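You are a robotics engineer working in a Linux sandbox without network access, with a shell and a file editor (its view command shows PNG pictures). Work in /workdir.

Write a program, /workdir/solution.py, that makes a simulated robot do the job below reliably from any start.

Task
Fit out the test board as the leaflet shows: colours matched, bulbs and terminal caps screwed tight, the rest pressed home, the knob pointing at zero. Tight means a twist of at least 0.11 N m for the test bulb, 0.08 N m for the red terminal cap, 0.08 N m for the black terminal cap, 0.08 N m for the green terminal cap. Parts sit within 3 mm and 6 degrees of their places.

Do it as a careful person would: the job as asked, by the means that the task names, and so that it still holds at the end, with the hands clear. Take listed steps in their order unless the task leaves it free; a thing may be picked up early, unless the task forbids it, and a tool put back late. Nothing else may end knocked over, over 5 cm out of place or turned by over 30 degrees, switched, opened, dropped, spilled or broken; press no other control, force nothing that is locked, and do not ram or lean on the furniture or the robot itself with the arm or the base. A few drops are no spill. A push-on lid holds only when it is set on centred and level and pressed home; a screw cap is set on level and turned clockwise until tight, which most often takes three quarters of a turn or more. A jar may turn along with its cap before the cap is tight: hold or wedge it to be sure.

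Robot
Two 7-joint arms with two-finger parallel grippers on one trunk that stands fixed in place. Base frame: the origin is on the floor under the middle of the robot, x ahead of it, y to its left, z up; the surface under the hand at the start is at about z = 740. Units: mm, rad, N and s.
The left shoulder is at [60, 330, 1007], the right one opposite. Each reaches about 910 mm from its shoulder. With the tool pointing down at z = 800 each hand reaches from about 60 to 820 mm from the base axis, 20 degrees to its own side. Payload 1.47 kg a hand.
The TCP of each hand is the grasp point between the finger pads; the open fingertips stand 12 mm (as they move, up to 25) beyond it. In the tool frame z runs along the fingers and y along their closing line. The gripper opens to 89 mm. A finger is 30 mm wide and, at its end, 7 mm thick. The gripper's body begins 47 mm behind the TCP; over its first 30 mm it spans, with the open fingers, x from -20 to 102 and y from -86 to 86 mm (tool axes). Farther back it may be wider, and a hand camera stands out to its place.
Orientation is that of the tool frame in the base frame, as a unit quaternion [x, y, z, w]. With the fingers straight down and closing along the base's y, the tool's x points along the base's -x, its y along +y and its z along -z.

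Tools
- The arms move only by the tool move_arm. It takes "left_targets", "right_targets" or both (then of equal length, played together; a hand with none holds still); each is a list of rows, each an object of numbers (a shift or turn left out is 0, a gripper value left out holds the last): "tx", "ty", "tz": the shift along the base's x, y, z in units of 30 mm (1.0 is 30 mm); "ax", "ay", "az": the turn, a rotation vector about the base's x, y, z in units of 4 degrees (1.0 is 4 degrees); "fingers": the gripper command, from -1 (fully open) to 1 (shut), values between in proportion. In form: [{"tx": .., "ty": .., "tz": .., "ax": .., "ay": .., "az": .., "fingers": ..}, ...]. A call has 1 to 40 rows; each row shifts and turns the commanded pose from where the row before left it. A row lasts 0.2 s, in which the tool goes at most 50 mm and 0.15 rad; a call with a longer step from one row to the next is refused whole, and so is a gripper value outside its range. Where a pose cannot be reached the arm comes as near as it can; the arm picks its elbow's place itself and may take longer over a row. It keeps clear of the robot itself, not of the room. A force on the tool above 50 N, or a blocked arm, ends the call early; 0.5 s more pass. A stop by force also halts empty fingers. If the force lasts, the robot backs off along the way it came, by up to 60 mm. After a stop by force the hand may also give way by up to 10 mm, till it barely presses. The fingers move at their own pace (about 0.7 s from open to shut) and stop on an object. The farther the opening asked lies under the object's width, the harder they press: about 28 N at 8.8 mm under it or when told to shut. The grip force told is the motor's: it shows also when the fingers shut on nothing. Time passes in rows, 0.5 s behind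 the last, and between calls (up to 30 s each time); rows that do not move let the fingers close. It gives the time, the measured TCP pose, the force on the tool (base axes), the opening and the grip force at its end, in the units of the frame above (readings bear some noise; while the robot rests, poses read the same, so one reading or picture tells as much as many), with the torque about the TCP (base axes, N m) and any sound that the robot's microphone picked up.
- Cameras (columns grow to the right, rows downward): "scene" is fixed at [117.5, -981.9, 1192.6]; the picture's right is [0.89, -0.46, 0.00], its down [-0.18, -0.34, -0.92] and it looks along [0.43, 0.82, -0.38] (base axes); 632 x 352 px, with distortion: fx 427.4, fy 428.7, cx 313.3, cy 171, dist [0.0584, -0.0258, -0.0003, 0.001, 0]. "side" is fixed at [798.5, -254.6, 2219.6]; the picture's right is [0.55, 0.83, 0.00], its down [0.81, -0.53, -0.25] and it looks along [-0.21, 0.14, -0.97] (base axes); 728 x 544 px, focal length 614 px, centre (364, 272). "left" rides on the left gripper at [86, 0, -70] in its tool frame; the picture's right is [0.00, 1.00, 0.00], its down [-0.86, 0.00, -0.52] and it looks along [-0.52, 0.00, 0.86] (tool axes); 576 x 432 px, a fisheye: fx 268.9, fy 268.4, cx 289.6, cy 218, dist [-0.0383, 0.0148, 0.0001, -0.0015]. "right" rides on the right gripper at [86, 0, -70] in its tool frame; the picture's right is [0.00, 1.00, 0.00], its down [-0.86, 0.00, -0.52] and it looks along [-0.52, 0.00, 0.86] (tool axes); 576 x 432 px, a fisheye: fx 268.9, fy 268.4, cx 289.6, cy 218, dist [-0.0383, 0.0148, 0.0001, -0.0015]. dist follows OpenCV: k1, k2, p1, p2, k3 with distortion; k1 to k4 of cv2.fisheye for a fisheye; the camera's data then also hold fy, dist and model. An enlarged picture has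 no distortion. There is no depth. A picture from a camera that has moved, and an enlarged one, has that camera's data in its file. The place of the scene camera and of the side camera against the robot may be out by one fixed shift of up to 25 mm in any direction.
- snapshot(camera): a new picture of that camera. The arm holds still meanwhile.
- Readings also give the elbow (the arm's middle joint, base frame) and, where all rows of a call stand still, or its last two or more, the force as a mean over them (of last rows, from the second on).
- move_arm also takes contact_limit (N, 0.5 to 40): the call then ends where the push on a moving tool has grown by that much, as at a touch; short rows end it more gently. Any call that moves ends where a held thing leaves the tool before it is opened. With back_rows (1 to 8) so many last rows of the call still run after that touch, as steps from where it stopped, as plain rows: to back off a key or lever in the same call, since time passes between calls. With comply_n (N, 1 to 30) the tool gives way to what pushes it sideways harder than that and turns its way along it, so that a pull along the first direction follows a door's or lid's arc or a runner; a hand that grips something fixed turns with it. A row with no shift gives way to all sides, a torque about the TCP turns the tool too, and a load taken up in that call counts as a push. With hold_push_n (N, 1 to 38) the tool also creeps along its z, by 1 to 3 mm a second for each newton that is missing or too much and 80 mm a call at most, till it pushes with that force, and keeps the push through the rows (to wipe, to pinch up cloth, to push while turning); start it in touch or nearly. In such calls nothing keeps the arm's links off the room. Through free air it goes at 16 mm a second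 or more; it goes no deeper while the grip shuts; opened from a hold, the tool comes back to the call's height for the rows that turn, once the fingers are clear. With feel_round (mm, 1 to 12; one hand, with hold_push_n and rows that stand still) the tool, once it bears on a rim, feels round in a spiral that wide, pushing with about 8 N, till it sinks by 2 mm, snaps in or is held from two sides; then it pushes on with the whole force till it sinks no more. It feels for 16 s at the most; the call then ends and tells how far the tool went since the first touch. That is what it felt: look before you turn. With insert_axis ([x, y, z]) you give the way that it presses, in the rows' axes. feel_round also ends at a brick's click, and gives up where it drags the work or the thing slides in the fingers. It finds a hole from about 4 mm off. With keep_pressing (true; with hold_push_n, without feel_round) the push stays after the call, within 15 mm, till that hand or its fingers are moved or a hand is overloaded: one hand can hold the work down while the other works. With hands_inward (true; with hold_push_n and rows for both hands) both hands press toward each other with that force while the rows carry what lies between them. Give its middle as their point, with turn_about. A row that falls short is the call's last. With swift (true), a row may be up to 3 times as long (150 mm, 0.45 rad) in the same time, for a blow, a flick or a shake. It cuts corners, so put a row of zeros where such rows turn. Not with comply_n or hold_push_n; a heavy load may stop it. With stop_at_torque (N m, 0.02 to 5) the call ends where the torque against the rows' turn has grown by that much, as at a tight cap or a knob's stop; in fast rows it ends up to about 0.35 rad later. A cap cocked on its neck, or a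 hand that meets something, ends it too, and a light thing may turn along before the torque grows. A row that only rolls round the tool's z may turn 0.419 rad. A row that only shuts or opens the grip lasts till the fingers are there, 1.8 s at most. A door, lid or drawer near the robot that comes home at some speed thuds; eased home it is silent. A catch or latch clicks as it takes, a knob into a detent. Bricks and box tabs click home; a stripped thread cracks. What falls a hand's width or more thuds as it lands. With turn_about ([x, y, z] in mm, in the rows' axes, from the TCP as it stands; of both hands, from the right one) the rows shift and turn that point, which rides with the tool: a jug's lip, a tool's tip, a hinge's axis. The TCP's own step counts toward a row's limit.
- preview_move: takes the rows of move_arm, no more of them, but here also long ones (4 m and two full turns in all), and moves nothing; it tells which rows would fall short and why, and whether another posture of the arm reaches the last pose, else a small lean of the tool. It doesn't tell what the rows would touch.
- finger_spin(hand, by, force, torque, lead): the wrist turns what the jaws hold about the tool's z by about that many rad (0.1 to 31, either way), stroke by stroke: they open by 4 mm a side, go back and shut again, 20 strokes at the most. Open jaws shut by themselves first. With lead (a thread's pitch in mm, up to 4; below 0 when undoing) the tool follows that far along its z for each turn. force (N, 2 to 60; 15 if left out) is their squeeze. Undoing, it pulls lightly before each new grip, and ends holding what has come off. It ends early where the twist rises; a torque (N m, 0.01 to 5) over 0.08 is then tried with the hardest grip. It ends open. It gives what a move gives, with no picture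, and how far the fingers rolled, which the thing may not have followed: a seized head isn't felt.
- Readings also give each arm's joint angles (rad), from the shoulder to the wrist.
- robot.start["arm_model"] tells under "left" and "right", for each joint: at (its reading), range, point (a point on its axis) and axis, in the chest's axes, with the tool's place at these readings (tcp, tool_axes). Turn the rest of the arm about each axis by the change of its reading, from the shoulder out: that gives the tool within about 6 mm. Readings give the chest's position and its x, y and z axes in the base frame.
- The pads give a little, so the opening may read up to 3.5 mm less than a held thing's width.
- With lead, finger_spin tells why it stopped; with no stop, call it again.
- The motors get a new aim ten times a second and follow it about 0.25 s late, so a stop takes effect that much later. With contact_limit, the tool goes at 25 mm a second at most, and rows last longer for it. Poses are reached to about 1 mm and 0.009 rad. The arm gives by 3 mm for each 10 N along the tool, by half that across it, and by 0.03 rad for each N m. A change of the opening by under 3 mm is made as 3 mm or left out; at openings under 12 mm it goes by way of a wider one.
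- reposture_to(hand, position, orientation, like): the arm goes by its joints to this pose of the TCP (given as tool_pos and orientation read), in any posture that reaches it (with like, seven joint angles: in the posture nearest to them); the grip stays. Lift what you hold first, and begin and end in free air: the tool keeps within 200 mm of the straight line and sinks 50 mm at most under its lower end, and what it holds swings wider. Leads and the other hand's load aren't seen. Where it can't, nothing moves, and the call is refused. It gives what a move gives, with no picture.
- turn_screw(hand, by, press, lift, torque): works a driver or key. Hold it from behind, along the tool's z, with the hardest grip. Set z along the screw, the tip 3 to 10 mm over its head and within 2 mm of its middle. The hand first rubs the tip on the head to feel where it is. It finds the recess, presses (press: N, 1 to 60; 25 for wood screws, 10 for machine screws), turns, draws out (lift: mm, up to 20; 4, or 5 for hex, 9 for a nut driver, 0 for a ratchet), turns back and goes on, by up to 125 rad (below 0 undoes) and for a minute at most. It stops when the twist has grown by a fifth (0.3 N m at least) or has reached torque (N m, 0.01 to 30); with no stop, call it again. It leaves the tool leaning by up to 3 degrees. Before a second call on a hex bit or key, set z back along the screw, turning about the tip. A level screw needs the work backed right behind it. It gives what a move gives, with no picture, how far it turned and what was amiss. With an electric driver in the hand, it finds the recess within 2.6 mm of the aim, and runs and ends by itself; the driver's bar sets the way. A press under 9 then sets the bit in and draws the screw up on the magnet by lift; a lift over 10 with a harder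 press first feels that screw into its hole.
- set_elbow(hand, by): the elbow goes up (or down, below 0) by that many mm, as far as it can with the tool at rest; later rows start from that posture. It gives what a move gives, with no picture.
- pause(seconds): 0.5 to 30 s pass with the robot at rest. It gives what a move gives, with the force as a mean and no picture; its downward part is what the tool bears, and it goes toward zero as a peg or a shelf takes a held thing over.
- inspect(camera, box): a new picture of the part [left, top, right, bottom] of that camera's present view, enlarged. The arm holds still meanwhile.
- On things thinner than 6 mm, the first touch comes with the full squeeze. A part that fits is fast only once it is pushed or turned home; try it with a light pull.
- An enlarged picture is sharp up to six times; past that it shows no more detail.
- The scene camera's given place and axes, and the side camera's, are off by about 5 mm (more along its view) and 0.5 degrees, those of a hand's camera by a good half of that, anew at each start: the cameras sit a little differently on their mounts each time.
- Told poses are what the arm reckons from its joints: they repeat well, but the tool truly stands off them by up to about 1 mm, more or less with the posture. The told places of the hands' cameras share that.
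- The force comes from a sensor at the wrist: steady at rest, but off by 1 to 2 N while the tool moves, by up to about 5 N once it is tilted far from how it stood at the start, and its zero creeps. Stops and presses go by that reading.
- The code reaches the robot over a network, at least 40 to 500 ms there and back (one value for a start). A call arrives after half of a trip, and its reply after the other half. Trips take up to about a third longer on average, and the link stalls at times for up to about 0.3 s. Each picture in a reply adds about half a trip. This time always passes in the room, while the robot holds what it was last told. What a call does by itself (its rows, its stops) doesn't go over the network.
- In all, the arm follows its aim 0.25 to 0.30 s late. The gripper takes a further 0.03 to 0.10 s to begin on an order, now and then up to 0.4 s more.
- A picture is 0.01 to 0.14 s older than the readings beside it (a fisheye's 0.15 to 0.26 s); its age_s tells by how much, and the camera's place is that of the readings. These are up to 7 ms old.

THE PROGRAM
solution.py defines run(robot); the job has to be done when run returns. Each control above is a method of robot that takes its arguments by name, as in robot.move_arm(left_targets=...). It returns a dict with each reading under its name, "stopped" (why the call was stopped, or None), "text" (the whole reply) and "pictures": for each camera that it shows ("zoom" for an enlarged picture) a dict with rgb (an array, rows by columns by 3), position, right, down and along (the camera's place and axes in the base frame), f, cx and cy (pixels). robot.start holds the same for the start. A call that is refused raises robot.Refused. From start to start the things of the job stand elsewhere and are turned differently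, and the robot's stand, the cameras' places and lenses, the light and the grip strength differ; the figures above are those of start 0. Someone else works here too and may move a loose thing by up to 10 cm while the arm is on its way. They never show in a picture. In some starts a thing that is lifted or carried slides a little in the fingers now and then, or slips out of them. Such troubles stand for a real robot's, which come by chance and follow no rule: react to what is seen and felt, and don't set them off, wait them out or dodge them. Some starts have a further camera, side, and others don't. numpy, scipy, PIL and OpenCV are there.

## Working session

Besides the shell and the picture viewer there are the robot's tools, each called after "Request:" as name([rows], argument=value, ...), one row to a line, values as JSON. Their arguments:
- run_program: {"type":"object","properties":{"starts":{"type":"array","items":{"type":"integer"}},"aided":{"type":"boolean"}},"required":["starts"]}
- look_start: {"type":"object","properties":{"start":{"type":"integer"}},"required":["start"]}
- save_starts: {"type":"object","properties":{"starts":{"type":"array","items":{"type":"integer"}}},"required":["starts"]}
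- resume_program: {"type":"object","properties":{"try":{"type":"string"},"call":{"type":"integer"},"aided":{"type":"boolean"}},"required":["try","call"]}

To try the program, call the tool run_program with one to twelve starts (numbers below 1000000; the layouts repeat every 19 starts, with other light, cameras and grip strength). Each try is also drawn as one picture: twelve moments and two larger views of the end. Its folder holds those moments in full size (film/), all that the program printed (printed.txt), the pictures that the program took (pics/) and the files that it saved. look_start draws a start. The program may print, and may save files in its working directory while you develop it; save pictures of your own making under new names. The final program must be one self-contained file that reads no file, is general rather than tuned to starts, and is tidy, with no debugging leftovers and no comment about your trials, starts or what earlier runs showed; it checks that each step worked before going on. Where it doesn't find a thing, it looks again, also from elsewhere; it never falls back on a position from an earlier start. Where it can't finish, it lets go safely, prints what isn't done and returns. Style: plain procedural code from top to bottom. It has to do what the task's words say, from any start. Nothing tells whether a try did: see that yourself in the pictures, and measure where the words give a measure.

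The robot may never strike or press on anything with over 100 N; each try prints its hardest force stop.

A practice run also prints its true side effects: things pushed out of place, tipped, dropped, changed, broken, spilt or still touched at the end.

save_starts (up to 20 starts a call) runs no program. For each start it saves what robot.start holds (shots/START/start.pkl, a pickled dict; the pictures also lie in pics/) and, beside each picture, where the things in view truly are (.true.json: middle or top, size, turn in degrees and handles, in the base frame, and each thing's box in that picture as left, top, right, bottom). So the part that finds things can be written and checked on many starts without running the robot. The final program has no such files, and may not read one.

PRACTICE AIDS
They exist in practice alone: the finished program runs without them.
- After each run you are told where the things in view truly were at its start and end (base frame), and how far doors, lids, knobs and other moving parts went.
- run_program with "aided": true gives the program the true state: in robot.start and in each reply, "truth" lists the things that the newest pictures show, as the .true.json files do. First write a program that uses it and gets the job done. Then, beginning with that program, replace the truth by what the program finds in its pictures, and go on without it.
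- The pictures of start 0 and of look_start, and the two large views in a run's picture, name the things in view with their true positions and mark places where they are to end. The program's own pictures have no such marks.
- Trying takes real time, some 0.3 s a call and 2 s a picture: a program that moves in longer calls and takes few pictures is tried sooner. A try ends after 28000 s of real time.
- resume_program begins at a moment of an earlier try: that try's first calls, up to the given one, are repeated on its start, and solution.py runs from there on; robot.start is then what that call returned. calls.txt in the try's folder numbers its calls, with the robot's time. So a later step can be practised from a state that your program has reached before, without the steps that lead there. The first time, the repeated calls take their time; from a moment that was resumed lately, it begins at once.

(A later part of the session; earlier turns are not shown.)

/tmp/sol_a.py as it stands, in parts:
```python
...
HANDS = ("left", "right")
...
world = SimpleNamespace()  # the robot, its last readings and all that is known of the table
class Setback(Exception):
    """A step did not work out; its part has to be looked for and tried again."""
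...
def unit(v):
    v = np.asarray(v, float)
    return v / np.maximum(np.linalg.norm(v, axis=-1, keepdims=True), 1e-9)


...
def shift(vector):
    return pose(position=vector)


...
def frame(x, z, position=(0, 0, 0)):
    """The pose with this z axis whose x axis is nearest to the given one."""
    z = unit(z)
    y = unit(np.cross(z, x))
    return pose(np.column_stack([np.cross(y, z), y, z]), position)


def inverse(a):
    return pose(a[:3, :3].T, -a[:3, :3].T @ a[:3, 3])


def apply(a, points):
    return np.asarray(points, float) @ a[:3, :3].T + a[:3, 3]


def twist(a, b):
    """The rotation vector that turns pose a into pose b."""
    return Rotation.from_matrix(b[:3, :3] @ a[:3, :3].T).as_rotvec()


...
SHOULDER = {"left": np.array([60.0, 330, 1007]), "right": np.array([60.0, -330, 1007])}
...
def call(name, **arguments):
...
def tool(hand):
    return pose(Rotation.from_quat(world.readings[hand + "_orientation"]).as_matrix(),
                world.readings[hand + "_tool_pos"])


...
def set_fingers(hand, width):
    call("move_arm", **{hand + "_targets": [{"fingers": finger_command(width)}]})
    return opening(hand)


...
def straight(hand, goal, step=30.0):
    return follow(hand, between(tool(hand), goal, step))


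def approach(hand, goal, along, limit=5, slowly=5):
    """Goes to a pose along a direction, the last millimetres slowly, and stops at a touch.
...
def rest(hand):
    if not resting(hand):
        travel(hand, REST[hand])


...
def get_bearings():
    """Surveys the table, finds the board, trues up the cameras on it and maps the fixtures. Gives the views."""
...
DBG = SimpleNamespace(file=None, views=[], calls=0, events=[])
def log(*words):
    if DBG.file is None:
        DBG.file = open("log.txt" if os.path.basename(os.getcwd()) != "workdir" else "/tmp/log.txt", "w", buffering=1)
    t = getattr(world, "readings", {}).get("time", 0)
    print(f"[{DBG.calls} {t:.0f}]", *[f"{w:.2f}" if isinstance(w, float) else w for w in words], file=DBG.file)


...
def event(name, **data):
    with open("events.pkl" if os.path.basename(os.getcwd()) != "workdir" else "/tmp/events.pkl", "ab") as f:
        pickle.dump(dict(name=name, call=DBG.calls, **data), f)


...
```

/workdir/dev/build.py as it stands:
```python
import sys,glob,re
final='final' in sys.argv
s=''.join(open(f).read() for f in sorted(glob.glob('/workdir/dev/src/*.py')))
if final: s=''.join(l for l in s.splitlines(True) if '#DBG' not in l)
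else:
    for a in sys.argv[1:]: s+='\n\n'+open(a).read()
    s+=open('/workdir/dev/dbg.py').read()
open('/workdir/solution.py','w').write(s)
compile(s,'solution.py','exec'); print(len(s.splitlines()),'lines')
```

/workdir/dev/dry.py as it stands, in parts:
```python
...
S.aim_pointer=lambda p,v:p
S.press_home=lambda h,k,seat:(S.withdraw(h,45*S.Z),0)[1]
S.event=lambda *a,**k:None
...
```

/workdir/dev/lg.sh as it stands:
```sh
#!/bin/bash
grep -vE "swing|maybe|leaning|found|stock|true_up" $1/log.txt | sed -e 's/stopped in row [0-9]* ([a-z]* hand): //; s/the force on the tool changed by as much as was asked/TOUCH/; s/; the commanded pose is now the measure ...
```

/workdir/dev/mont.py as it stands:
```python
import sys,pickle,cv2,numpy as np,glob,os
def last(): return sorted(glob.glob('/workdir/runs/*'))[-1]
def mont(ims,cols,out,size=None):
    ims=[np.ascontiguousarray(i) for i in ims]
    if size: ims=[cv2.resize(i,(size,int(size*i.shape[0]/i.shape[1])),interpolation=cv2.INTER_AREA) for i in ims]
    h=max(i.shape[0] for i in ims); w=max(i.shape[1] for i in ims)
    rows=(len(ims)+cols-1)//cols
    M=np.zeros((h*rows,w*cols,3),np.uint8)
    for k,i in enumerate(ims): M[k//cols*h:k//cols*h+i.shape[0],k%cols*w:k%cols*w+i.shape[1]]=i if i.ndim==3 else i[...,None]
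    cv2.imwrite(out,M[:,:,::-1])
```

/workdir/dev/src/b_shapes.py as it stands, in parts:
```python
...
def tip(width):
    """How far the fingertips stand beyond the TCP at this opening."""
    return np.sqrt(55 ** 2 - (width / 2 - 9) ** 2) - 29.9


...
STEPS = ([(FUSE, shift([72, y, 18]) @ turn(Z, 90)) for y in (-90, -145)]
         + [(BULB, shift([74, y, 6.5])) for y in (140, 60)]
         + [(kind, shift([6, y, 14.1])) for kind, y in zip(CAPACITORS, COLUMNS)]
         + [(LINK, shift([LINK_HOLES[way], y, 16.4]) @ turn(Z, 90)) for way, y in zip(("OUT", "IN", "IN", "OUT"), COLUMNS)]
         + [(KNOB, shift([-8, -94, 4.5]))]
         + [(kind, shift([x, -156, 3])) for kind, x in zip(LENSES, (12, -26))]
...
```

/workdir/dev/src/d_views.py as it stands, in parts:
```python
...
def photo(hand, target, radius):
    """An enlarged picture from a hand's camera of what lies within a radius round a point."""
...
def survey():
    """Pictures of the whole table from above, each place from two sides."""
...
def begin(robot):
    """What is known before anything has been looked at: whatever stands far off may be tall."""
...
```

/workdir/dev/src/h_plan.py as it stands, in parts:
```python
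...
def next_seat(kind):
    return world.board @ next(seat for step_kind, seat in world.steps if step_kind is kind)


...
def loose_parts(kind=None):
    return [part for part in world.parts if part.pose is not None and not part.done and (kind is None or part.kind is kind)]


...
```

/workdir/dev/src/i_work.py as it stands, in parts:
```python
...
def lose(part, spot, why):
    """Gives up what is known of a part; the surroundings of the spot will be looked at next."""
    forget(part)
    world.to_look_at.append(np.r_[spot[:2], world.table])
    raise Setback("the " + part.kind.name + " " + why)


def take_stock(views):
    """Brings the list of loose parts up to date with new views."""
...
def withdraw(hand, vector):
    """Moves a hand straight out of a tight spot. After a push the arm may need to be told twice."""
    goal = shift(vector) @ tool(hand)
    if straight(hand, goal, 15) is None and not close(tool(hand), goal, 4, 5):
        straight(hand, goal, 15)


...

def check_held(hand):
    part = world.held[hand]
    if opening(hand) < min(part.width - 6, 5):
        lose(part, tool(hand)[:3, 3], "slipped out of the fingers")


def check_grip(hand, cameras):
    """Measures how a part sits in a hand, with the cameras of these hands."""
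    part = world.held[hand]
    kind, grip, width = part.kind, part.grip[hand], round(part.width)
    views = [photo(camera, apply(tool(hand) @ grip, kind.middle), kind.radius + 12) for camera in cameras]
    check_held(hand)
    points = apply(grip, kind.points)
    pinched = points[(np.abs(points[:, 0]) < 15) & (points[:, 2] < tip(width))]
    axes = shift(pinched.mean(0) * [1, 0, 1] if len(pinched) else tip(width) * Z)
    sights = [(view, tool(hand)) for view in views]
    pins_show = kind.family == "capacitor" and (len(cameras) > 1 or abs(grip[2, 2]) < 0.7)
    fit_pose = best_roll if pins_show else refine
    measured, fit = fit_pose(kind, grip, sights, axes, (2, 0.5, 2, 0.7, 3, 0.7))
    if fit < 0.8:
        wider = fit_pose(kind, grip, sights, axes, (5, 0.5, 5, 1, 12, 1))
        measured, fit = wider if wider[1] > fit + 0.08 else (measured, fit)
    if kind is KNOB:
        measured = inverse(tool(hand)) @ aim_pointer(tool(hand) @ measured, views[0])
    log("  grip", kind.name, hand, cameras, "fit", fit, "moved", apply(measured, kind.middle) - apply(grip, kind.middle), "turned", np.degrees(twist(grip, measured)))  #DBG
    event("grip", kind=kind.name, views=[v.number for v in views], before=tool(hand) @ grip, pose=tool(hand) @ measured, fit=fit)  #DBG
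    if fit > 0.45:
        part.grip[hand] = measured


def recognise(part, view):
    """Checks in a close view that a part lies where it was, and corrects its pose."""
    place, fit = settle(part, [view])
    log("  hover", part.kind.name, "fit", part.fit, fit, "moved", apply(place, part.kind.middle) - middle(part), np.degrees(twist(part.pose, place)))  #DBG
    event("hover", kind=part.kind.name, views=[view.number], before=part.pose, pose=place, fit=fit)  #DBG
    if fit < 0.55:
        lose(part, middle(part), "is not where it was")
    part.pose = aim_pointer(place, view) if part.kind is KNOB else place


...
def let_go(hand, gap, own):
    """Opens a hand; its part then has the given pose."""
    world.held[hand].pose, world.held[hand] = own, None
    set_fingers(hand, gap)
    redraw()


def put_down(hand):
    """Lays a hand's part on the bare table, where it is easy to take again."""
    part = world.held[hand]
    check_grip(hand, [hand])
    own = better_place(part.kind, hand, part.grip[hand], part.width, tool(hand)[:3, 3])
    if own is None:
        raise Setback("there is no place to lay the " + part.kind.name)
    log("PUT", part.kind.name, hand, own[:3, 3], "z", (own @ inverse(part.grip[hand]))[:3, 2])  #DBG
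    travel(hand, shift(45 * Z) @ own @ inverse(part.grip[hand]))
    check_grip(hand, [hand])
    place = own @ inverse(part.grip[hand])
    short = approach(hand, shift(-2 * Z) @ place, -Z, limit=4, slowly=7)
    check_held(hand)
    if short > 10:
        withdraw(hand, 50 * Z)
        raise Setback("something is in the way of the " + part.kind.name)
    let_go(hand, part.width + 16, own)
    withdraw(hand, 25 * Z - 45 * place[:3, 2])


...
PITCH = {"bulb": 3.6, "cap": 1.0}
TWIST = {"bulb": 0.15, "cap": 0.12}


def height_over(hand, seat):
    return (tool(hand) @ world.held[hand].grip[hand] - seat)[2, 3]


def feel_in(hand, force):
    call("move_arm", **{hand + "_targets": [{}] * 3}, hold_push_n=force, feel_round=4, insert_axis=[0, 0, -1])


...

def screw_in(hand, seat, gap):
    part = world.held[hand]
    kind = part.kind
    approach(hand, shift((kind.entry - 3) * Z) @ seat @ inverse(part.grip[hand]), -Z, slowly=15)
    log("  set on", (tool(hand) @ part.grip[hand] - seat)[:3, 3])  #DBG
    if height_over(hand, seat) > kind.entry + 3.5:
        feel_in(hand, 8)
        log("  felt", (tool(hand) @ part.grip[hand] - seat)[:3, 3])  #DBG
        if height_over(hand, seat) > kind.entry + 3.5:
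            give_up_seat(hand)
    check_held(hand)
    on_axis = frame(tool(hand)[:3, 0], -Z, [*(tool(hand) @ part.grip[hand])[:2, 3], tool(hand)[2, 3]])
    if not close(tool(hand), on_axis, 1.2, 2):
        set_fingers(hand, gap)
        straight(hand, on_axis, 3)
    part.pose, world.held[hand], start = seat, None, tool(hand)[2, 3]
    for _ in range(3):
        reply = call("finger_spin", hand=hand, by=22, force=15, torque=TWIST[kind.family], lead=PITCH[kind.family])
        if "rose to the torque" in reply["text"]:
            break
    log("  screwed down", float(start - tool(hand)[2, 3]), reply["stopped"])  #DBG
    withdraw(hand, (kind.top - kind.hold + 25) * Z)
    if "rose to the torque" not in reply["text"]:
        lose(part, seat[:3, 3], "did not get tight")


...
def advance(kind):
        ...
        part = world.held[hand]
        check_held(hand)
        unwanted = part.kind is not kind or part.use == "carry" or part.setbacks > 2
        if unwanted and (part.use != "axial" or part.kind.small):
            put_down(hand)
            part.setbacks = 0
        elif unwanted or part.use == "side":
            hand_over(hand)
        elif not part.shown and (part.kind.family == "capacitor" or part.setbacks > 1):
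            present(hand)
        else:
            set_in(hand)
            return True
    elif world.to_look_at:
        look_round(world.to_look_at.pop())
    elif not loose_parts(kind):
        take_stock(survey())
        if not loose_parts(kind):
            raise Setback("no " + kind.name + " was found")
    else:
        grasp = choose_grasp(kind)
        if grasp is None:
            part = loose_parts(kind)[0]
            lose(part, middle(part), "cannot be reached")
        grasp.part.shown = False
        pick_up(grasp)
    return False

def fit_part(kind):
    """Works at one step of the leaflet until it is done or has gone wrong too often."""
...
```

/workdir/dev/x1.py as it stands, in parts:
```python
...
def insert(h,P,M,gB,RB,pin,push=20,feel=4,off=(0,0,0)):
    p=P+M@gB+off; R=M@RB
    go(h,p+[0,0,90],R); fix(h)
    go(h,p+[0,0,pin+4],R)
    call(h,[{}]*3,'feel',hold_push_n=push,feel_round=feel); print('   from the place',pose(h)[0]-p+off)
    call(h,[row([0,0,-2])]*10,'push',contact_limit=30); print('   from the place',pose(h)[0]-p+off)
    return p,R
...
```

View /workdir/start0/pics/000_side.png

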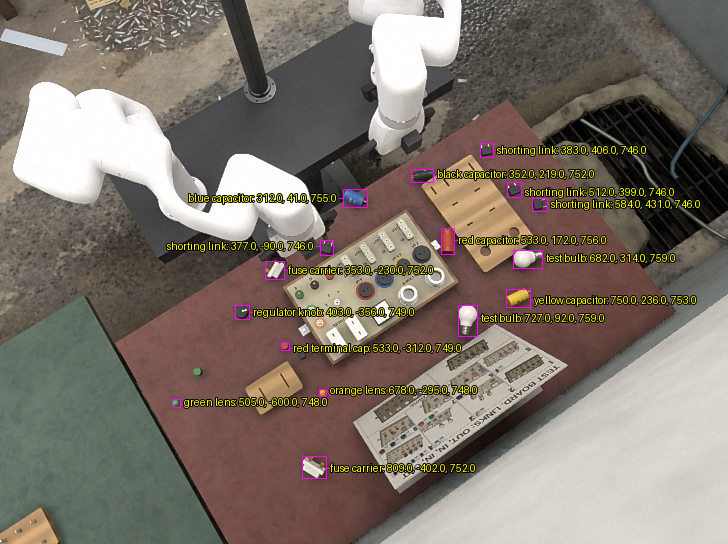

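```bash
cd /workdir && dev/lg.sh runs/014_start0 | head -150
```

```text
[50 89] table 294.00 996.00 -654.00 546.00 leaflet [ 779.22 -268. 775.4 148. ] racks [array([514., 281., 280., 162.]), array([ 606., -384., 76., 120.])]
[70 136] table 296.00 994.00 -654.00 546.00 leaflet [ 779.09 -270. 775.35 148. ] racks [array([514., 281., 280., 162.]), array([ 606., -384., 76., 120.])]
[70 136] PICK fuse left side [ 352.79 -229.57 752.41] cost 12.32 z [-0.27 -0.14 -0.95] w 54.00 72.00
[74 173] hover fuse fit 0.75 0.79 moved [ 0.17 -0.04 -0.33] [-0.02 -0.04 -0.22]
[75 178] left {cl5} [ 346.3 -231.9 768.8] F [-0.4, 0.1, -0.2] w 72.10 
[77 183] PASS fuse left side
[82 193] grip fuse left ['left', 'right'] fit 0.54 moved [ 1.53 -0.2 1.04] turned [0. 0.65 0.03]
[83 201] right {cl5} [429.9 -25.8 938.2] F [-0.5, -0.1, -0.2] w 60.00 
[88 206] grip fuse right ['right', 'left'] fit 0.62 moved [-0.66 -0.02 0.31] turned [-0.09 3.21 0.14]
[88 206] SET fuse right [ 596.78 -144.38 790.11] cost 0.24
[90 211] grip fuse right ['right'] fit 0.61 moved [-1.61 0.08 2.98] turned [-0.06 3.36 -0.07]
[91 215] right {cl5} [ 597.4 -138.8 843.5] F [-0.3, 0.1, -0.1] w 42.00 
[92 225] right {push15, feel4} [ 598. -138.5 831.9] F [-0.7, -0.9, 0.7] w 42.00 went: [0.1, 1.1, -3.4] | SANK
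[92 225] felt [ 0.4 -1.07 2.56] []
[93 225] grip fuse right ['right'] fit 0.54 moved [-1.15 -0.33 1.2 ] turned [-0.21 1.41 0.19]
[97 235] right {cl5} [ 597.1 -144.2 844.5] F [-0.4, -0.1, 0.3] w 0.00 TOUCH
[97 235] touch at 6.03 []
[98 236] right {push20} [ 599.5 -144. 841.6] F [-3.5, -2.6, 14.9] w 0.00 
[98 236] pressed 20 3.13 []
[99 238] right {push37} [ 598.1 -143.1 838.7] F [-16.4, -5.0, 35.0] w 0.00 heard: snap
[99 238] pressed 37 0.23 ['snap']
[103 244] seated fuse 0.46 [ 0.61 0.07 -0.25] [ 0.08 0.19 -0.06]
[103 244] PICK fuse right carry [ 809.12 -401.39 752.28] cost 25.85 z [ 0.14 -0.28 -0.95] w 54.00 72.00
[108 254] hover fuse fit 0.76 0.94 moved [-0.57 -0.04 0.09] [ 0.02 0.11 -0.18]
[109 260] right {cl5} [ 805.6 -396. 767.3] F [-0.3, 0.1, -0.2] w 72.10 
[112 264] grip fuse right ['right'] fit 0.85 moved [-0.98 0.1 0.59] turned [ 0.15 -1.3 0.19]
[112 264] PUT fuse right [ 350. -219.71 754.09] z [ 0. 0.33 -0.94]
[115 272] grip fuse right ['right'] fit 0.87 moved [ 0.39 0.03 -0.16] turned [-0.05 -0.36 -0.04]
[116 278] right {cl4} [ 349.8 -220.6 766.8] F [-0.5, 0.1, -0.3] w 54.10 TOUCH
[118 282] PICK fuse left side [ 350. -214. 752.23] cost 12.08 z [ 0. -0.31 -0.95] w 54.00 72.00
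[121 289] hover fuse fit 0.76 0.80 moved [-0.82 1.17 -0.31] [-0.02 0.04 0.25]
[122 295] left {cl5} [ 348.9 -219.2 768.3] F [-0.3, 0.0, -0.2] w 74.00 
[124 299] PASS fuse left side
[129 309] grip fuse left ['left', 'right'] fit 0.55 moved [ 0.1 0.13 -1.49] turned [-0.02 -1.51 0.05]
[130 316] right {cl5} [429.8 -24.2 943.5] F [-0.5, 0.2, -0.3] w 60.00 
[135 322] grip fuse right ['right', 'left'] fit 0.62 moved [-0.92 -0.24 0.41] turned [-0.23 2.71 0.25]
[135 322] SET fuse right [ 596.79 -199.38 790.11] cost 0.26
[137 326] grip fuse right ['right'] fit 0.74 moved [-1.48 0.03 4.04] turned [-0.13 10.22 -0.12]
[138 331] right {cl5} [ 597.2 -188.3 845.1] F [-0.2, 0.0, -0.1] w 42.00 
[139 345] right {push15, feel4} [ 596.3 -192. 831.3] F [-0.1, 0.5, 0.4] w 42.00 went: [-1.3, -4.2, -5.1] | SANK
[139 345] felt [-0.74 -3.26 0.37] []
[140 345] grip fuse right ['right'] fit 0.61 moved [ 1.61 -0.3 -2.45] turned [-0.31 -1.09 0.08]
[144 355] right {cl5} [ 595.9 -199.5 843.2] F [-0.4, 0.2, -0.1] w 0.00 TOUCH
[144 355] touch at 4.73 []
[145 357] right {push20} [ 597.5 -199.3 839. ] F [-6.2, -1.1, 14.2] w 0.00 heard: snap
[145 357] pressed 20 0.53 ['snap']
[149 362] seated fuse 0.50 [ 0.68 0.23 -0.6 ] [ 0.16 0.36 -0.2 ]
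[149 362] PICK bulb left side [681.58 313.78 759.82] cost 13.36 z [-0.06 -0.18 -0.98] w 26.43 38.43
[152 369] hover bulb fit 0.98 0.79 moved [ 0.51 -0.16 -0.33] [ 0.35 -0.21 -0.87]
[153 375] left {cl5} [692.6 345.9 770.2] F [-0.4, 0.0, -0.1] w 38.10 
[155 379] PASS bulb left side
[160 385] grip bulb left ['left', 'right'] fit 0.66 moved [-1.71 0.49 -0.84] turned [-0.03 -0.67 -0.39]
[161 392] right {cl5} [432.1 -48.1 965.5] F [-0.7, 0.1, 0.1] w 63.20 
[166 398] grip bulb right ['right', 'left'] fit 0.63 moved [-0.83 -0.17 1.88] turned [ 0.1 0.66 -0.06]
[166 398] SET bulb right [598.75 85.62 778.61] cost 0.53
[171 410] grip bulb right ['right'] fit 0.60 moved [-0.05 -0.03 -1.46] turned [ 0.1 -0.56 -0.01]
[172 416] right {cl5} [599.7 86.7 859.9] F [-0.3, 0.4, 0.1] w 44.40 TOUCH
[172 416] set on [ 0.1 0.56 12.49]
[173 482] > finger_spin right {'by': 22, 'force': 15, 'torque': 0.15, 'lead': 3.6} [599.5 86.6 849.3] F [-0.5, 0.2, -0.3] w 64.80 fingers rolled: 18.5 | strokes: 7
[174 503] > finger_spin right {'by': 22, 'force': 15, 'torque': 0.15, 'lead': 3.6} [600. 86.7 849.9] F [-0.4, 0.1, -0.2] w 65.30 fingers rolled: 0.017 | strokes: 2 | stopped: the twist at the wrist ro
[174 503] screwed down 10.00 the twist at the wrist rose to the torque asked for
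[177 507] seated bulb 0.85 [0.11 0.3 2.12] [-0.58 0.34 0.04]
[177 507] PICK bulb left carry [725.79 92.94 759.74] cost 20.10 z [ 0.01 -0.01 -1. ] w 44.87 62.87
[181 516] hover bulb fit 1.12 0.81 moved [-0.07 -0.14 -0.24] [-0.2 -0.22 -0.93]
[182 522] left {cl5} [714.9 104. 776.9] F [-0.3, 0.1, 0.0] w 62.70 
[185 526] grip bulb left ['left'] fit 0.80 moved [-0.47 -0.26 1.47] turned [ 0.08 -1.82 -0.37]
[185 526] PUT bulb left [368.38 90.17 752.56] z [ 0.02 -0.04 -1. ]
[189 535] grip bulb left ['left'] fit 0.63 moved [-1.48 0.1 0.95] turned [-0.05 -1.19 0.1 ]
[190 540] left {cl4} [342.5 134.9 777.6] F [-0.2, 0.3, -0.2] w 44.00 
[192 544] PICK bulb left side [350. 122. 759.7] cost 10.15 z [-0.1 0.17 -0.98] w 26.43 44.43
[195 547] hover bulb fit 1.12 0.78 moved [ 7.89 2.12 -0.36] [-0.47 -0.1 -3.95]
[197 554] left {cl5} [372.7 94.5 770.3] F [-0.5, 0.1, -0.1] w 38.40 
[199 559] PASS bulb left side
[204 567] grip bulb left ['left', 'right'] fit 0.70 moved [-0.98 -0.29 -0.64] turned [-0.08 -0.99 0.2 ]
[205 574] right {cl5} [430. -47.8 965.2] F [-0.8, 0.1, -0.1] w 63.20 
[210 580] grip bulb right ['right', 'left'] fit 0.64 moved [-0.75 0.11 1.97] turned [-0.63 0.18 -0.03]
[210 580] SET bulb right [598.76 5.62 778.61] cost 0.00
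[213 588] grip bulb right ['right'] fit 0.64 moved [-0.33 0.16 -0.19] turned [ 0.07 -0.08 -0.03]
[214 593] right {cl5} [599.8 6.2 860.1] F [-0.6, 0.2, -0.2] w 44.00 TOUCH
[214 593] set on [-0.3 0.2 11.42]
[217 670] > finger_spin right {'by': 22, 'force': 15, 'torque': 0.15, 'lead': 3.6} [599.2 6.1 850.7] F [-0.6, 0.0, -0.3] w 64.40 fingers rolled: 17.802 | strokes: 8 | stopped: the twist at the wrist r
[217 670] screwed down 9.40 the twist at the wrist rose to the torque asked for
[220 673] seated bulb 0.79 [-0.07 0.28 2.4 ] [ 0.69 0.16 -0.02]
[220 673] PICK black capacitor left side [351.64 219.28 752.43] cost 25.05 z [ 0. 0. -1.] w 25.00 30.00
[223 681] hover black capacitor fit 1.03 1.07 moved [-0.21 -0.18 -0.12] [0.58 1.66 0.48]
[224 687] left {cl5} [346.1 207.7 773.2] F [-0.2, 0.1, -0.1] w 29.90 
[226 691] PASS black capacitor left side
[231 702] grip black capacitor left ['left', 'right'] fit 0.86 moved [ 1.29 0.19 -1.25] turned [ 1.93 -0.79 0.04]
[232 710] right {cl5} [430.3 -33. 950.9] F [-0.9, -0.2, -0.3] w 42.30 
[237 716] grip black capacitor right ['right', 'left'] fit 0.85 moved [ 0.25 -0.19 -0.99] turned [ 0.51 -0.86 0.72]
[237 716] SET black capacitor right [530.75 93.61 786.21] cost 0.18
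[240 724] grip black capacitor right ['right'] fit 0.94 moved [-0.08 -0.02 1.02] turned [-0.32 0.47 -0.04]
[241 728] right {cl5} [530.9 93.7 846.9] F [-0.7, 0.1, -0.2] w 24.80 
[242 737] right {push15, feel4} [531.5 91. 836.1] F [-0.9, 0.2, 0.7] w 24.80 went: [0.4, -2.5, -8.1] | heard: snap | SANK
[242 737] felt [-0.23 -2.52 -0.07] ['snap']
[246 746] right {cl5} [530.9 94.2 858.1] F [-0.7, -0.2, -0.2] w 0.00 TOUCH
[246 746] touch at 1.53 ['snap']
[247 748] right {push20} [531.8 97.1 857.7] F [-5.4, -3.5, 17.8] w 0.00 
[247 748] pressed 20 1.13 ['snap']
[251 754] seated black capacitor 0.90 [ 0.12 -0.24 -0.32] [-0.2 0.68 -0.06]
[251 754] PICK yellow capacitor left side [749.26 236.52 753.5 ] cost 8.25 z [-0. -0. -1.] w 27.00 45.00
[253 758] hover yellow capacitor fit 1.19 1.09 moved [ 0.55 -0.52 -0.21] [-0. 0.36 -0.03]
[254 765] left {cl5} [752.1 247.4 770.1] F [-0.3, 0.1, -0.1] w 44.40 
[256 769] PASS yellow capacitor left side
[262 782] grip yellow capacitor left ['left', 'right'] fit 0.93 moved [ 1.23 0.41 -1.27] turned [-32.89 1.77 0.51]
[263 789] right {cl5} [431. -36.2 952. ] F [-0.9, -0.1, -0.5] w 45.20 
[268 795] grip yellow capacitor right ['right', 'left'] fit 0.98 moved [-0.03 0.06 -0.22] turned [ -0.08 0.31 -156.86]
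[268 795] SET yellow capacitor right [530.75 37.61 786.21] cost 0.16
[271 804] grip yellow capacitor right ['right'] fit 1.09 moved [ 0.04 -0.02 -0.23] turned [ 0.01 -0.4 0.02]
[272 808] right {cl5} [530. 36.3 851.3] F [-0.8, -0.2, -0.3] w 26.90 
[273 826] right {push15, feel4} [528.7 33.4 842.5] F [5.6, 8.3, 5.9] w 26.90 went: [-2.0, -3.4, -4.1]
[273 826] felt [-0.56 -2.11 3.71] []
[274 826] grip yellow capacitor right ['right'] fit 1.09 moved [ 0.39 -0.1 -0.24] turned [-0.36 2.1 0.01]
[278 836] right {cl5} [531.5 37.9 866.2] F [-0.5, 0.1, -0.3] w 0.00 TOUCH
[278 836] touch at 5.63 []
[279 837] right {push20} [533.9 40.7 865.2] F [-0.9, 0.1, 15.6] w 0.00 
[279 837] pressed 20 4.63 []
[280 839] right {push37} [535.8 41.5 861.5] F [-5.4, -3.6, 32.1] w 0.00 heard: snap
[280 839] pressed 37 0.93 ['snap']
[284 844] seated yellow capacitor 1.48 [-0.34 0.07 0.97] [ 0.52 -0.85 0.32]
[284 844] PICK blue capacitor right side [311.18 41.82 755.68] cost 7.48 z [-0. -0. -1.] w 30.00 48.00
[287 849] hover blue capacitor fit 1.19 1.22 moved [ 0.15 0.02 -0.34] [ 2.54 1.67 -0.03]
[288 855] right {cl5} [321.3 47.6 771.3] F [-0.6, 0.0, -0.3] w 47.90 
[290 859] PASS blue capacitor right side
[294 866] grip blue capacitor right ['right', 'left'] fit 0.97 moved [0.6 0.07 0.3 ] turned [ 0.98 -0.5 -0.35]
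[295 874] left {cl5} [429.1 36.5 953. ] F [-0.3, -0.1, -0.5] w 47.30 
[300 879] grip blue capacitor left ['left', 'right'] fit 0.99 moved [0.03 0.31 0.28] turned [ 0.01 -1.99 -1.62]
[300 879] SET blue capacitor left [530.76 -18.39 786.21] cost 0.23
[303 887] grip blue capacitor left ['left'] fit 1.31 moved [-0.5 0.15 0.69] turned [-0.16 1.88 -0.18]
[304 891] left {cl5} [530.7 -19.8 851.1] F [-0.4, 0.1, -0.5] w 29.60 
[305 909] left {push15, feel4} [531.8 -18.6 843.3] F [-1.5, -1.5, 6.9] w 29.60 went: [0.8, 1.5, -5.1]
[305 909] felt [0.41 1.33 2.26] []
[306 909] grip blue capacitor left ['left'] fit 1.27 moved [ 0.35 0.03 -0.61] turned [-0.21 0.87 -0.02]
[310 919] left {cl5} [531.3 -18.7 866. ] F [-0.2, 0.1, -0.4] w 0.00 TOUCH
[310 919] touch at 3.43 []
[311 921] left {push20} [533.4 -20.1 863.5] F [-1.1, 1.1, 14.0] w 0.00 heard: snap
[311 921] pressed 20 0.93 ['snap']
[315 926] seated blue capacitor 1.40 [ 0.51 -0.11 0.35] [ 0.56 2.31 -0.83]
[315 926] PICK red capacitor left carry [533.26 172.57 756.43] cost 31.28 z [ 0.17 -0.12 -0.98] w 31.90 45.90
[319 935] hover red capacitor fit 1.39 1.44 moved [ 0.01 0.03 -0.26] [ 0.11 0.15 -0.01]
[321 943] left {cl5} [540.3 168.4 775.5] F [-0.4, 0.1, -0.4] w 37.20 
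[324 947] grip red capacitor left ['left'] fit 1.51 moved [-1.39 0.26 0.68] turned [106.91 0.6 21.17]
[324 947] PUT red capacitor left [329.65 147.75 756.09] z [ 0.16 -0.09 -0.98]
[326 951] grip red capacitor left ['left'] fit 1.56 moved [0.29 0.02 1.21] turned [72.76 2.22 12.08]
[327 955] left {cl4} [370.1 148.2 806.6] F [-0.7, -0.4, 1.2] w 31.60 | the force on the tool passed its limit at 50 N (the readings are from after the stop)
[328 958] left {} [369.5 148.2 856.7] F [-0.1, -0.1, -1.0] w 31.60 
[328 958] SETBACK something is in the way of the red capacitor
[329 958] grip red capacitor left ['left'] fit 1.42 moved [-0.57 -0.1 1.04] turned [143.67 0.41 17.18]
[329 958] PUT red capacitor left [370.35 147.75 756.07] z [-0.09 -0.05 -0.99]
[330 962] > reposture_to left {} [340.3 129.3 822.8] F [-0.5, 0.2, -1.0] w 31.60 
```

```bash
cd /workdir && cat dev/data.py dev/topview.py; ls shots/0 shots/0/pics; ls runs/014_start0 | head -20; head -c 1500 runs/014_start0/calls.txt
```

```text
import sys,pickle,glob,json,cv2,numpy as np
sys.path.insert(0,'/workdir'); sys.path.insert(0,'/workdir/dev')
import solution as S
from mont import mont
W=S.world
def load(run):
    d=pickle.load(open(run+'/views.pkl','rb')); W.mount=d['mount']; W.mount_error={h:m.copy() for h,m in d['mount_error'].items()}; W.table=740.
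    for k,v in enumerate(d['views']): v.number=k
    return d['views']
def pix(run,v):
    v.rgb=cv2.imread(sorted(glob.glob(run+'/pics/*_zoom.png'),key=lambda f:int(f.split('/')[-1].split('_')[0]))[v.number])[:,:,::-1].copy(); return v
def views(run): return [pix(run,v) for v in load(run)]
def truth(n):
    best=[]
    for f in glob.glob(f'/workdir/shots/{n%19}/pics/*.true.json'):
        for o in json.load(open(f))['things']:
            if not any(o['name']==b['name'] and o['centre']==b['centre'] for b in best): best.append(o)
    return best
def draw(v,kind,place,size=200,pad=1.25):
    c=S.apply(place,kind.middle); u=S.project(v,c); r=kind.radius*pad*v.f/S.apply(S.inverse(S.eye(v)),c)[2]; k=size/(2*r)
    im=cv2.warpAffine(v.rgb,np.array([[k,0,size/2-k*u[0]],[0,k,size/2-k*u[1]]]),(size,size),flags=cv2.INTER_CUBIC)
    ch,rim=S.visible_edges(kind,place,v)
    for p,b in zip((S.project(v,S.apply(place,kind.edges.points[ch]))-u)*k+size/2,rim): cv2.circle(im,(int(p[0]*8),int(p[1]*8)),5,(0,255,255) if b else (255,0,255),-1,cv2.LINE_AA,3)
    return im
def scene(run):
    V=views(run); W.cast={}; W.parts=[]; W.held=dict.fromkeys(S.HANDS); W.mount_error={h:np.eye(4) for h in S.HANDS}
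    S.balance_colours(V[:24]); S.find_board(V[:24]); ok=S.true_up(V[:32]); S.map_fixtures(V[:24]); return V
def compare(parts,n):
    out=[]
    for o in truth(n):
        name={'test bulb':'bulb','fuse carrier':'fuse','shorting link':'link','regulator knob':'knob'}.get(o['name'],o['name'])
        d=[S.middle(p)-o['centre'] for p in parts if p.kind.name==name]
        d=min(d,key=np.linalg.norm) if d else np.ones(3)*99
        out.append((name,d))
    return out
import sys; sys.path.insert(0,'/workdir/dev')
from data import *
RUN={n:(f'runs/013_start{n}' if n in(4,8) or n>9 else f'runs/012_start{n}') for n in range(19)}
def load_scene(n):
    d=pickle.load(open(f'/workdir/dev/scene{n}.pkl','rb'))
    for k,v in d['world'].items(): setattr(W,k,v)
    K={k.name:k for k in S.KINDS}
    W.parts=[S.SimpleNamespace(kind=K[a],pose=p,grip={},done=False,setbacks=0) for a,p in d['parts']]; W.held=dict.fromkeys(S.HANDS); W.steps=list(S.STEPS); W.failed_grasps=[]; W.to_look_at=[]; S.redraw()
def top(n,step=1.3):
    V=views(RUN[n])[:24]; load_scene(n); corner=np.array([190.,-680]); shape=(int(760/step),int(1360/step))
    best=np.full(shape,1e9); im=np.zeros(shape+(3,),np.uint8); g=np.moveaxis(np.indices(shape),0,-1)*step+corner
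    for v in V:
        a=S.overhead(v,v.rgb,corner,shape,step,748); d=np.linalg.norm(g-S.eye(v)[:2,3],axis=-1); d[~np.isfinite(a[...,0])]=1e9
        m=d<best; im[m]=a[m]; best[m]=d[m]
    for p in W.parts:
        c=(S.middle(p)[:2]-corner)/step; cv2.circle(im,(int(c[1]),int(c[0])),int(p.kind.radius/step+3),(0,255,255),1)
    return im[::-1,::-1]
if __name__=='__main__':
    mont([top(int(n)) for n in sys.argv[1:]],2,'/workdir/pics/a.png')
shots/0:
pics
start.pkl

shots/0/pics:
000_left.json
000_left.png
000_left.true.json
000_right.json
000_right.png
000_right.true.json
000_scene.json
000_scene.png
000_scene.true.json
000_side.json
000_side.png
000_side.true.json
calls.txt
events.pkl
film
film.png
log.txt
pics
printed.txt
solution.py
views.pkl
1 3.8 s reposture_to
2 7.9 s reposture_to
3 8.4 s inspect
4 11.7 s move_arm
5 12.2 s inspect
6 14.8 s move_arm
7 15.3 s inspect
8 18.0 s move_arm
9 18.6 s inspect
10 21.5 s move_arm
11 21.9 s inspect
12 25.2 s move_arm
13 25.8 s inspect
14 28.1 s reposture_to
15 28.7 s inspect
16 32.0 s move_arm
17 32.4 s inspect
18 35.3 s move_arm
19 35.8 s inspect
20 38.5 s move_arm
21 39.0 s inspect
22 41.8 s move_arm
23 42.3 s inspect
24 45.7 s move_arm
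25 46.2 s inspect
26 48.7 s move_arm
27 51.5 s reposture_to
28 52.0 s inspect
29 55.2 s move_arm
30 55.8 s inspect
31 58.5 s move_arm
32 59.0 s inspect
33 61.6 s move_arm
34 62.1 s inspect
35 65.1 s move_arm
36 65.7 s inspect
37 69.0 s move_arm
38 69.6 s inspect
39 71.9 s reposture_to
40 72.4 s inspect
41 75.7 s move_arm
42 76.2 s inspect
43 79.1 s move_arm
44 79.6 s inspect
45 82.3 s move_arm
46 82.8 s inspect
47 85.6 s move_arm
48 86.0 s inspect
49 89.3 s move_arm
50 89.9 s inspect
51 94.4 s reposture_to
52 97.6 s reposture_to
53 98.1 s inspect
54 101.1 s reposture_to
55 101.7 s inspect
56 104.4 s move_arm
57 107.5 s reposture_to
58 108.0 s inspect
59 112.2 s reposture_to
60 112.8 s inspect
61 116.8 s reposture_to
62 120.5 s reposture_to
63 121.0 s inspect
64 123.3 s reposture_to
65 123.8 s inspect
66 127.3 s reposture_to
67 127.8 s inspect
68 131.4 s reposture_to
69 131.9 s inspect
70 135.8 s reposture_to
71 167.3 s move_arm
72 170.1 s reposture_to
73 172.8 s reposture_to
74 173.3 s inspect
75 178.4 s move_arm
76 180.6 s move_arm
77 183
```

```bash
cd /workdir && grep -h "SETBACK" runs/014_*/log.txt | sed 's/\[[0-9 ]*\] //' | sort | uniq -c | sort -rn; grep -ho "heard:[^|]*" runs/014_*/log.txt | sort | uniq -c; grep -h -B6 "slipped" runs/014_*/log.txt | cut -c1-220 | head -40; tail -3 runs/014_*/printed.txt | cut -c1-200
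```

```text
     18 SETBACK no link was found
     14 SETBACK there is no place to lay the green lens
      8 SETBACK the fuse is not where it was
      8 SETBACK no yellow capacitor was found
      8 SETBACK no fuse was found
      8 SETBACK no black capacitor was found
      7 SETBACK there is no place to lay the orange lens
      5 SETBACK no red capacitor was found
      3 SETBACK the yellow capacitor did not go in
      2 SETBACK the link is not home
      2 SETBACK the green lens did not go in
      2 SETBACK the green lens cannot be set in as it is held
      2 SETBACK the fuse is not home
      2 SETBACK something is in the way of the red capacitor
      1 SETBACK there is no room for the fingers beside the link
      1 SETBACK the yellow capacitor is not home
      1 SETBACK the red capacitor is not home
      1 SETBACK the red capacitor did not go in
      1 SETBACK the orange lens did not go in
      1 SETBACK the orange lens cannot be set in as it is held
      1 SETBACK the bulb is not where it was
      1 SETBACK the black capacitor is not home
     12 heard: snap
     14 heard: snap tail: option used in invalid context -- 3
```

```bash
cd /workdir && cat > /tmp/b.py <<'E'
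import sys; sys.path.insert(0,'/workdir/dev')
from data import *
import glob
run='runs/014_start0'
files=sorted(glob.glob(run+'/pics/*_zoom.png'),key=lambda f:int(f.split('/')[-1].split('_')[0]))
ims=[cv2.imread(files[k])[:,:,::-1] for k in (1,13)]
print([i.shape for i in ims])
mont(ims,2,'/workdir/pics/a.png')
E
python3 /tmp/b.py
```

```text
[(576, 576, 3), (576, 576, 3)]
```

View /workdir/pics/a.png

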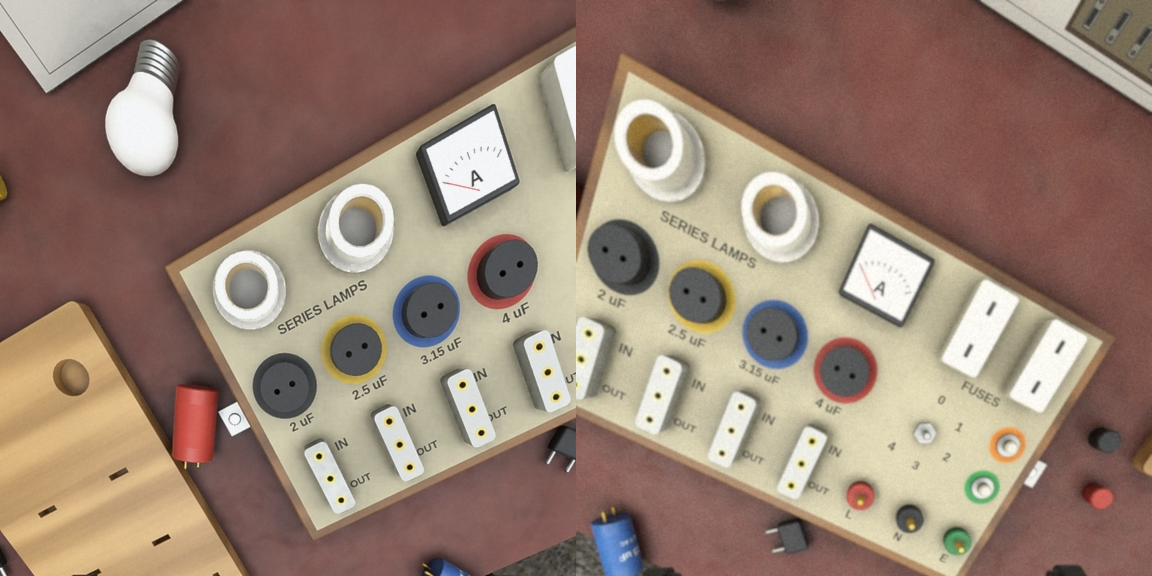

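```bash
cd /workdir && python3 - <<'E'
import re
p='dev/src/i_work.py'; s=open(p).read()
a=s.index('def check_grip'); b=s.index('def recognise')
s=s[:a]+'''def check_grip(hand, cameras):
    """Measures how a part sits in a hand with the cameras of these hands. One alone can only tell of a clear slide."""
    part = world.held[hand]
    kind, grip, width = part.kind, part.grip[hand], round(part.width)
    views = [photo(camera, apply(tool(hand) @ grip, kind.middle), kind.radius + 12) for camera in cameras]
    check_held(hand)
    points = apply(grip, kind.points)
    pinched = points[(np.abs(points[:, 0]) < 15) & (points[:, 2] < tip(width))]
    axes = shift(pinched.mean(0) * [1, 0, 1] if len(pinched) else tip(width) * Z)
    sights = [(view, tool(hand)) for view in views]
    fit_pose = best_roll if kind.family == "capacitor" and len(views) > 1 else refine
    measured, fit = fit_pose(kind, grip, sights, axes, (2, 0.5, 2, 0.7, 3, 0.7))
    if fit < 0.85:
        wider = fit_pose(kind, grip, sights, axes, (5, 0.5, 5, 1, 12, 1))
        measured, fit = wider if wider[1] > fit + 0.08 else (measured, fit)
    change = apply(measured, kind.bottom * Z) - apply(grip, kind.bottom * Z)
    tilt = np.degrees(np.linalg.norm(measured[:3, 2] - grip[:3, 2]))
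    slid = abs(change[0]) > 1.8 or abs(change[2]) > 2.5 or tilt > 6
    log("  grip", kind.name, hand, len(cameras), "fit", fit, "foot moved", change, "turned", np.degrees(twist(grip, measured)), "SLID" * bool(slid))  #DBG
    event("grip", kind=kind.name, views=[v.number for v in views], before=tool(hand) @ grip, pose=tool(hand) @ measured, fit=fit)  #DBG
    if fit > 0.5 and (slid or len(views) > 1):
        part.grip[hand] = measured


'''+s[b:]
a=s.index('    check_grip(hand, [hand])\n    place = own @ inverse'); b=s.index('    check_held(hand)\n    if short > 10')
s=s[:a]+'''    check_grip(hand, [hand])
    lowest = apply(tool(hand) @ part.grip[hand], part.kind.corners)[:, 2].min()
    place = shift((world.table - lowest - 2) * Z) @ tool(hand)
    short = approach(hand, place, -Z, limit=4, slowly=7)
'''+s[b:]
a=s.index('def feel_in'); b=s.index('def screw_in')
s=s[:a]+'''def force_on(hand):
    return np.array(world.readings[hand + "_ft_force"])


def nudge(hand, vector):
    call("move_arm", **{hand + "_targets": [dict(zip(("tx", "ty", "tz"), (np.asarray(vector) / 30).tolist())), {}, {}]})


def sink(hand, depth, force, stride, slant=0.0):
    """Pushes a hand down step by step, giving way sideways, till something snaps, the hand bears with
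    this force or it has gone that deep; then eases off. An arm under load gives outward: slant makes up for that."""
    zero, start = force_on(hand), tool(hand)[:3, 3]
    down = -Z - slant * unit((start - SHOULDER[hand]) * [1, 1, 0])
    push, world.sounds = 0 * Z, []
    for _ in range(16):
        step = min(stride, GIVE[2] * (force + 3 - push[2]))
        nudge(hand, step * down + GIVE * push * [1, 1, 0])
        push = force_on(hand) - zero
        log("     sink", float(step), tool(hand)[:3, 3] - start, "F", push, "T", np.array(world.readings[hand + "_ft_torque"]), world.sounds)  #DBG
        if push[2] > force or start[2] - tool(hand)[2, 3] > depth or "snap" in world.sounds:
            break
    nudge(hand, GIVE * push * [1, 1, 0] - GIVE[2] * push[2] * down)
    log("     eased", tool(hand)[:3, 3] - start, "F", force_on(hand) - zero, world.sounds)  #DBG


def feel_in(hand, force):
    call("move_arm", **{hand + "_targets": [{}] * 3}, hold_push_n=force, feel_round=4, insert_axis=[0, 0, -1])


def give_up_seat(hand):
    part = world.held[hand]
    withdraw(hand, 45 * Z)
    part.shown = False
    raise Setback("the " + part.kind.name + " did not go in")


def touch_top(hand, kind, seat):
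    """Feels for a part's top with the shut fingertips. Gives how far it stands above its place."""
    on_top = frame(tool(hand)[:3, 0], -Z, seat[:3, 3] + (kind.top + tip(0) + 1.3) * Z)
    straight(hand, shift((kind.entry + 8) * Z) @ on_top, 15)
    set_fingers(hand, 0)
    proud = approach(hand, shift(-5 * Z) @ on_top, -Z, limit=5, slowly=kind.entry + 7) - 5
    log("  touch at", float(proud), world.sounds)  #DBG
    return proud


def push_in(hand, seat, gap):
    part = world.held[hand]
    kind = part.kind
    approach(hand, shift((kind.entry + 1) * Z) @ seat @ inverse(part.grip[hand]), -Z)
    log("  over", (tool(hand) @ part.grip[hand] - seat)[:3, 3])  #DBG
    sink(hand, height_over(hand, seat) + 2, 17, 1.5)
    if "snap" not in world.sounds and height_over(hand, seat) > kind.entry / 2:
        feel_in(hand, 15)
        log("  felt", (tool(hand) @ part.grip[hand] - seat)[:3, 3], world.sounds)  #DBG
    if "snap" not in world.sounds:
        check_grip(hand, [hand])
        if height_over(hand, seat) > kind.entry / 2:
            give_up_seat(hand)
    let_go(hand, gap, seat)
    proud = touch_top(hand, kind, seat)
    if proud > -3.5 and ("snap" not in world.sounds or proud > 1.2):
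        level = tool(hand)[2, 3] - proud
        sink(hand, proud + 3, 42, 3, 0.6)
        proud = tool(hand)[2, 3] - level
        log("  pressed", float(proud), world.sounds)  #DBG
    withdraw(hand, 40 * Z)
    if abs(proud) > 2:
        lose(part, seat[:3, 3], "is not home")


'''+s[b:]
s=s.replace('''TWIST = {"bulb": 0.15, "cap": 0.12}
''','''TWIST = {"bulb": 0.15, "cap": 0.12}
GIVE = np.array([0.1, 0.1, 0.25])  # how far an arm gives for each newton
''')
s=s.replace('''    withdraw(hand, (kind.top - kind.hold + 25) * Z)
    if "rose to the torque" not in reply["text"]:
''','''    proud = touch_top(hand, kind, seat)
    withdraw(hand, 40 * Z)
    if "rose to the torque" not in reply["text"] or abs(proud) > 2.5:
''')
s=s.replace('part.setbacks > 1):\n            present','part.setbacks > 0):\n            present')
s=s.replace('''        take_stock(survey())
        if not loose_parts(kind):
            raise Setback("no " + kind.name + " was found")
''','''        raise Setback("no " + kind.name + " was found")
''')
open(p,'w').write(s)
p='dev/src/h_plan.py'; s=open(p).read()
s=s.replace('for step_kind, seat in world.steps if','for step_kind, seat in world.steps + STEPS if')
open(p,'w').write(s)
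E
cat > dev/e2.py <<'E'
def run(robot):
    begin(robot)
    take_stock(get_bearings())
    world.steps = [STEPS[k] for k in (0, 4, 5, 8, 9, 12, 13, 14, 15, 16)]
    while world.steps:
        fit_part(world.steps[0][0])
        world.steps.pop(0)
    for hand in HANDS:
        rest(hand)
E
python3 dev/build.py dev/e2.py; python3 dev/dry.py 0 2>&1 | tail -5
```

```text
1899 lines
Setback: the green terminal cap did not get tight
Setback: the green terminal cap did not get tight
Setback: the green terminal cap did not get tight
Setback: the green terminal cap did not get tight
0 calls 3859 time 7763 cpu 240 ['fuse', 'fuse', 'bulb', 'bulb', 'black capacitor', 'yellow capacitor', 'blue capacitor', 'red capacitor', 'link', 'link', 'link', 'link', 'knob', 'orange lens', 'green lens', 'red terminal cap', 'black terminal cap', 'green terminal cap']
```

```bash
cd /workdir && python3 - <<'E'
p='dev/dry.py'; s=open(p).read()
s=s.replace("S.press_home=lambda h,k,seat:(S.withdraw(h,45*S.Z),0)[1]","""S.touch_top=lambda h,k,seat:0.0
def sink(h,depth,*a): S.nudge(h,-(depth-2)*S.Z); W.sounds=['snap']
S.sink=sink""")
open(p,'w').write(s)
E
OMP_NUM_THREADS=1 python3 dev/dry.py 0 2>&1 | tail -5
```

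```text
0 calls 303 time 765 cpu 20 []
```

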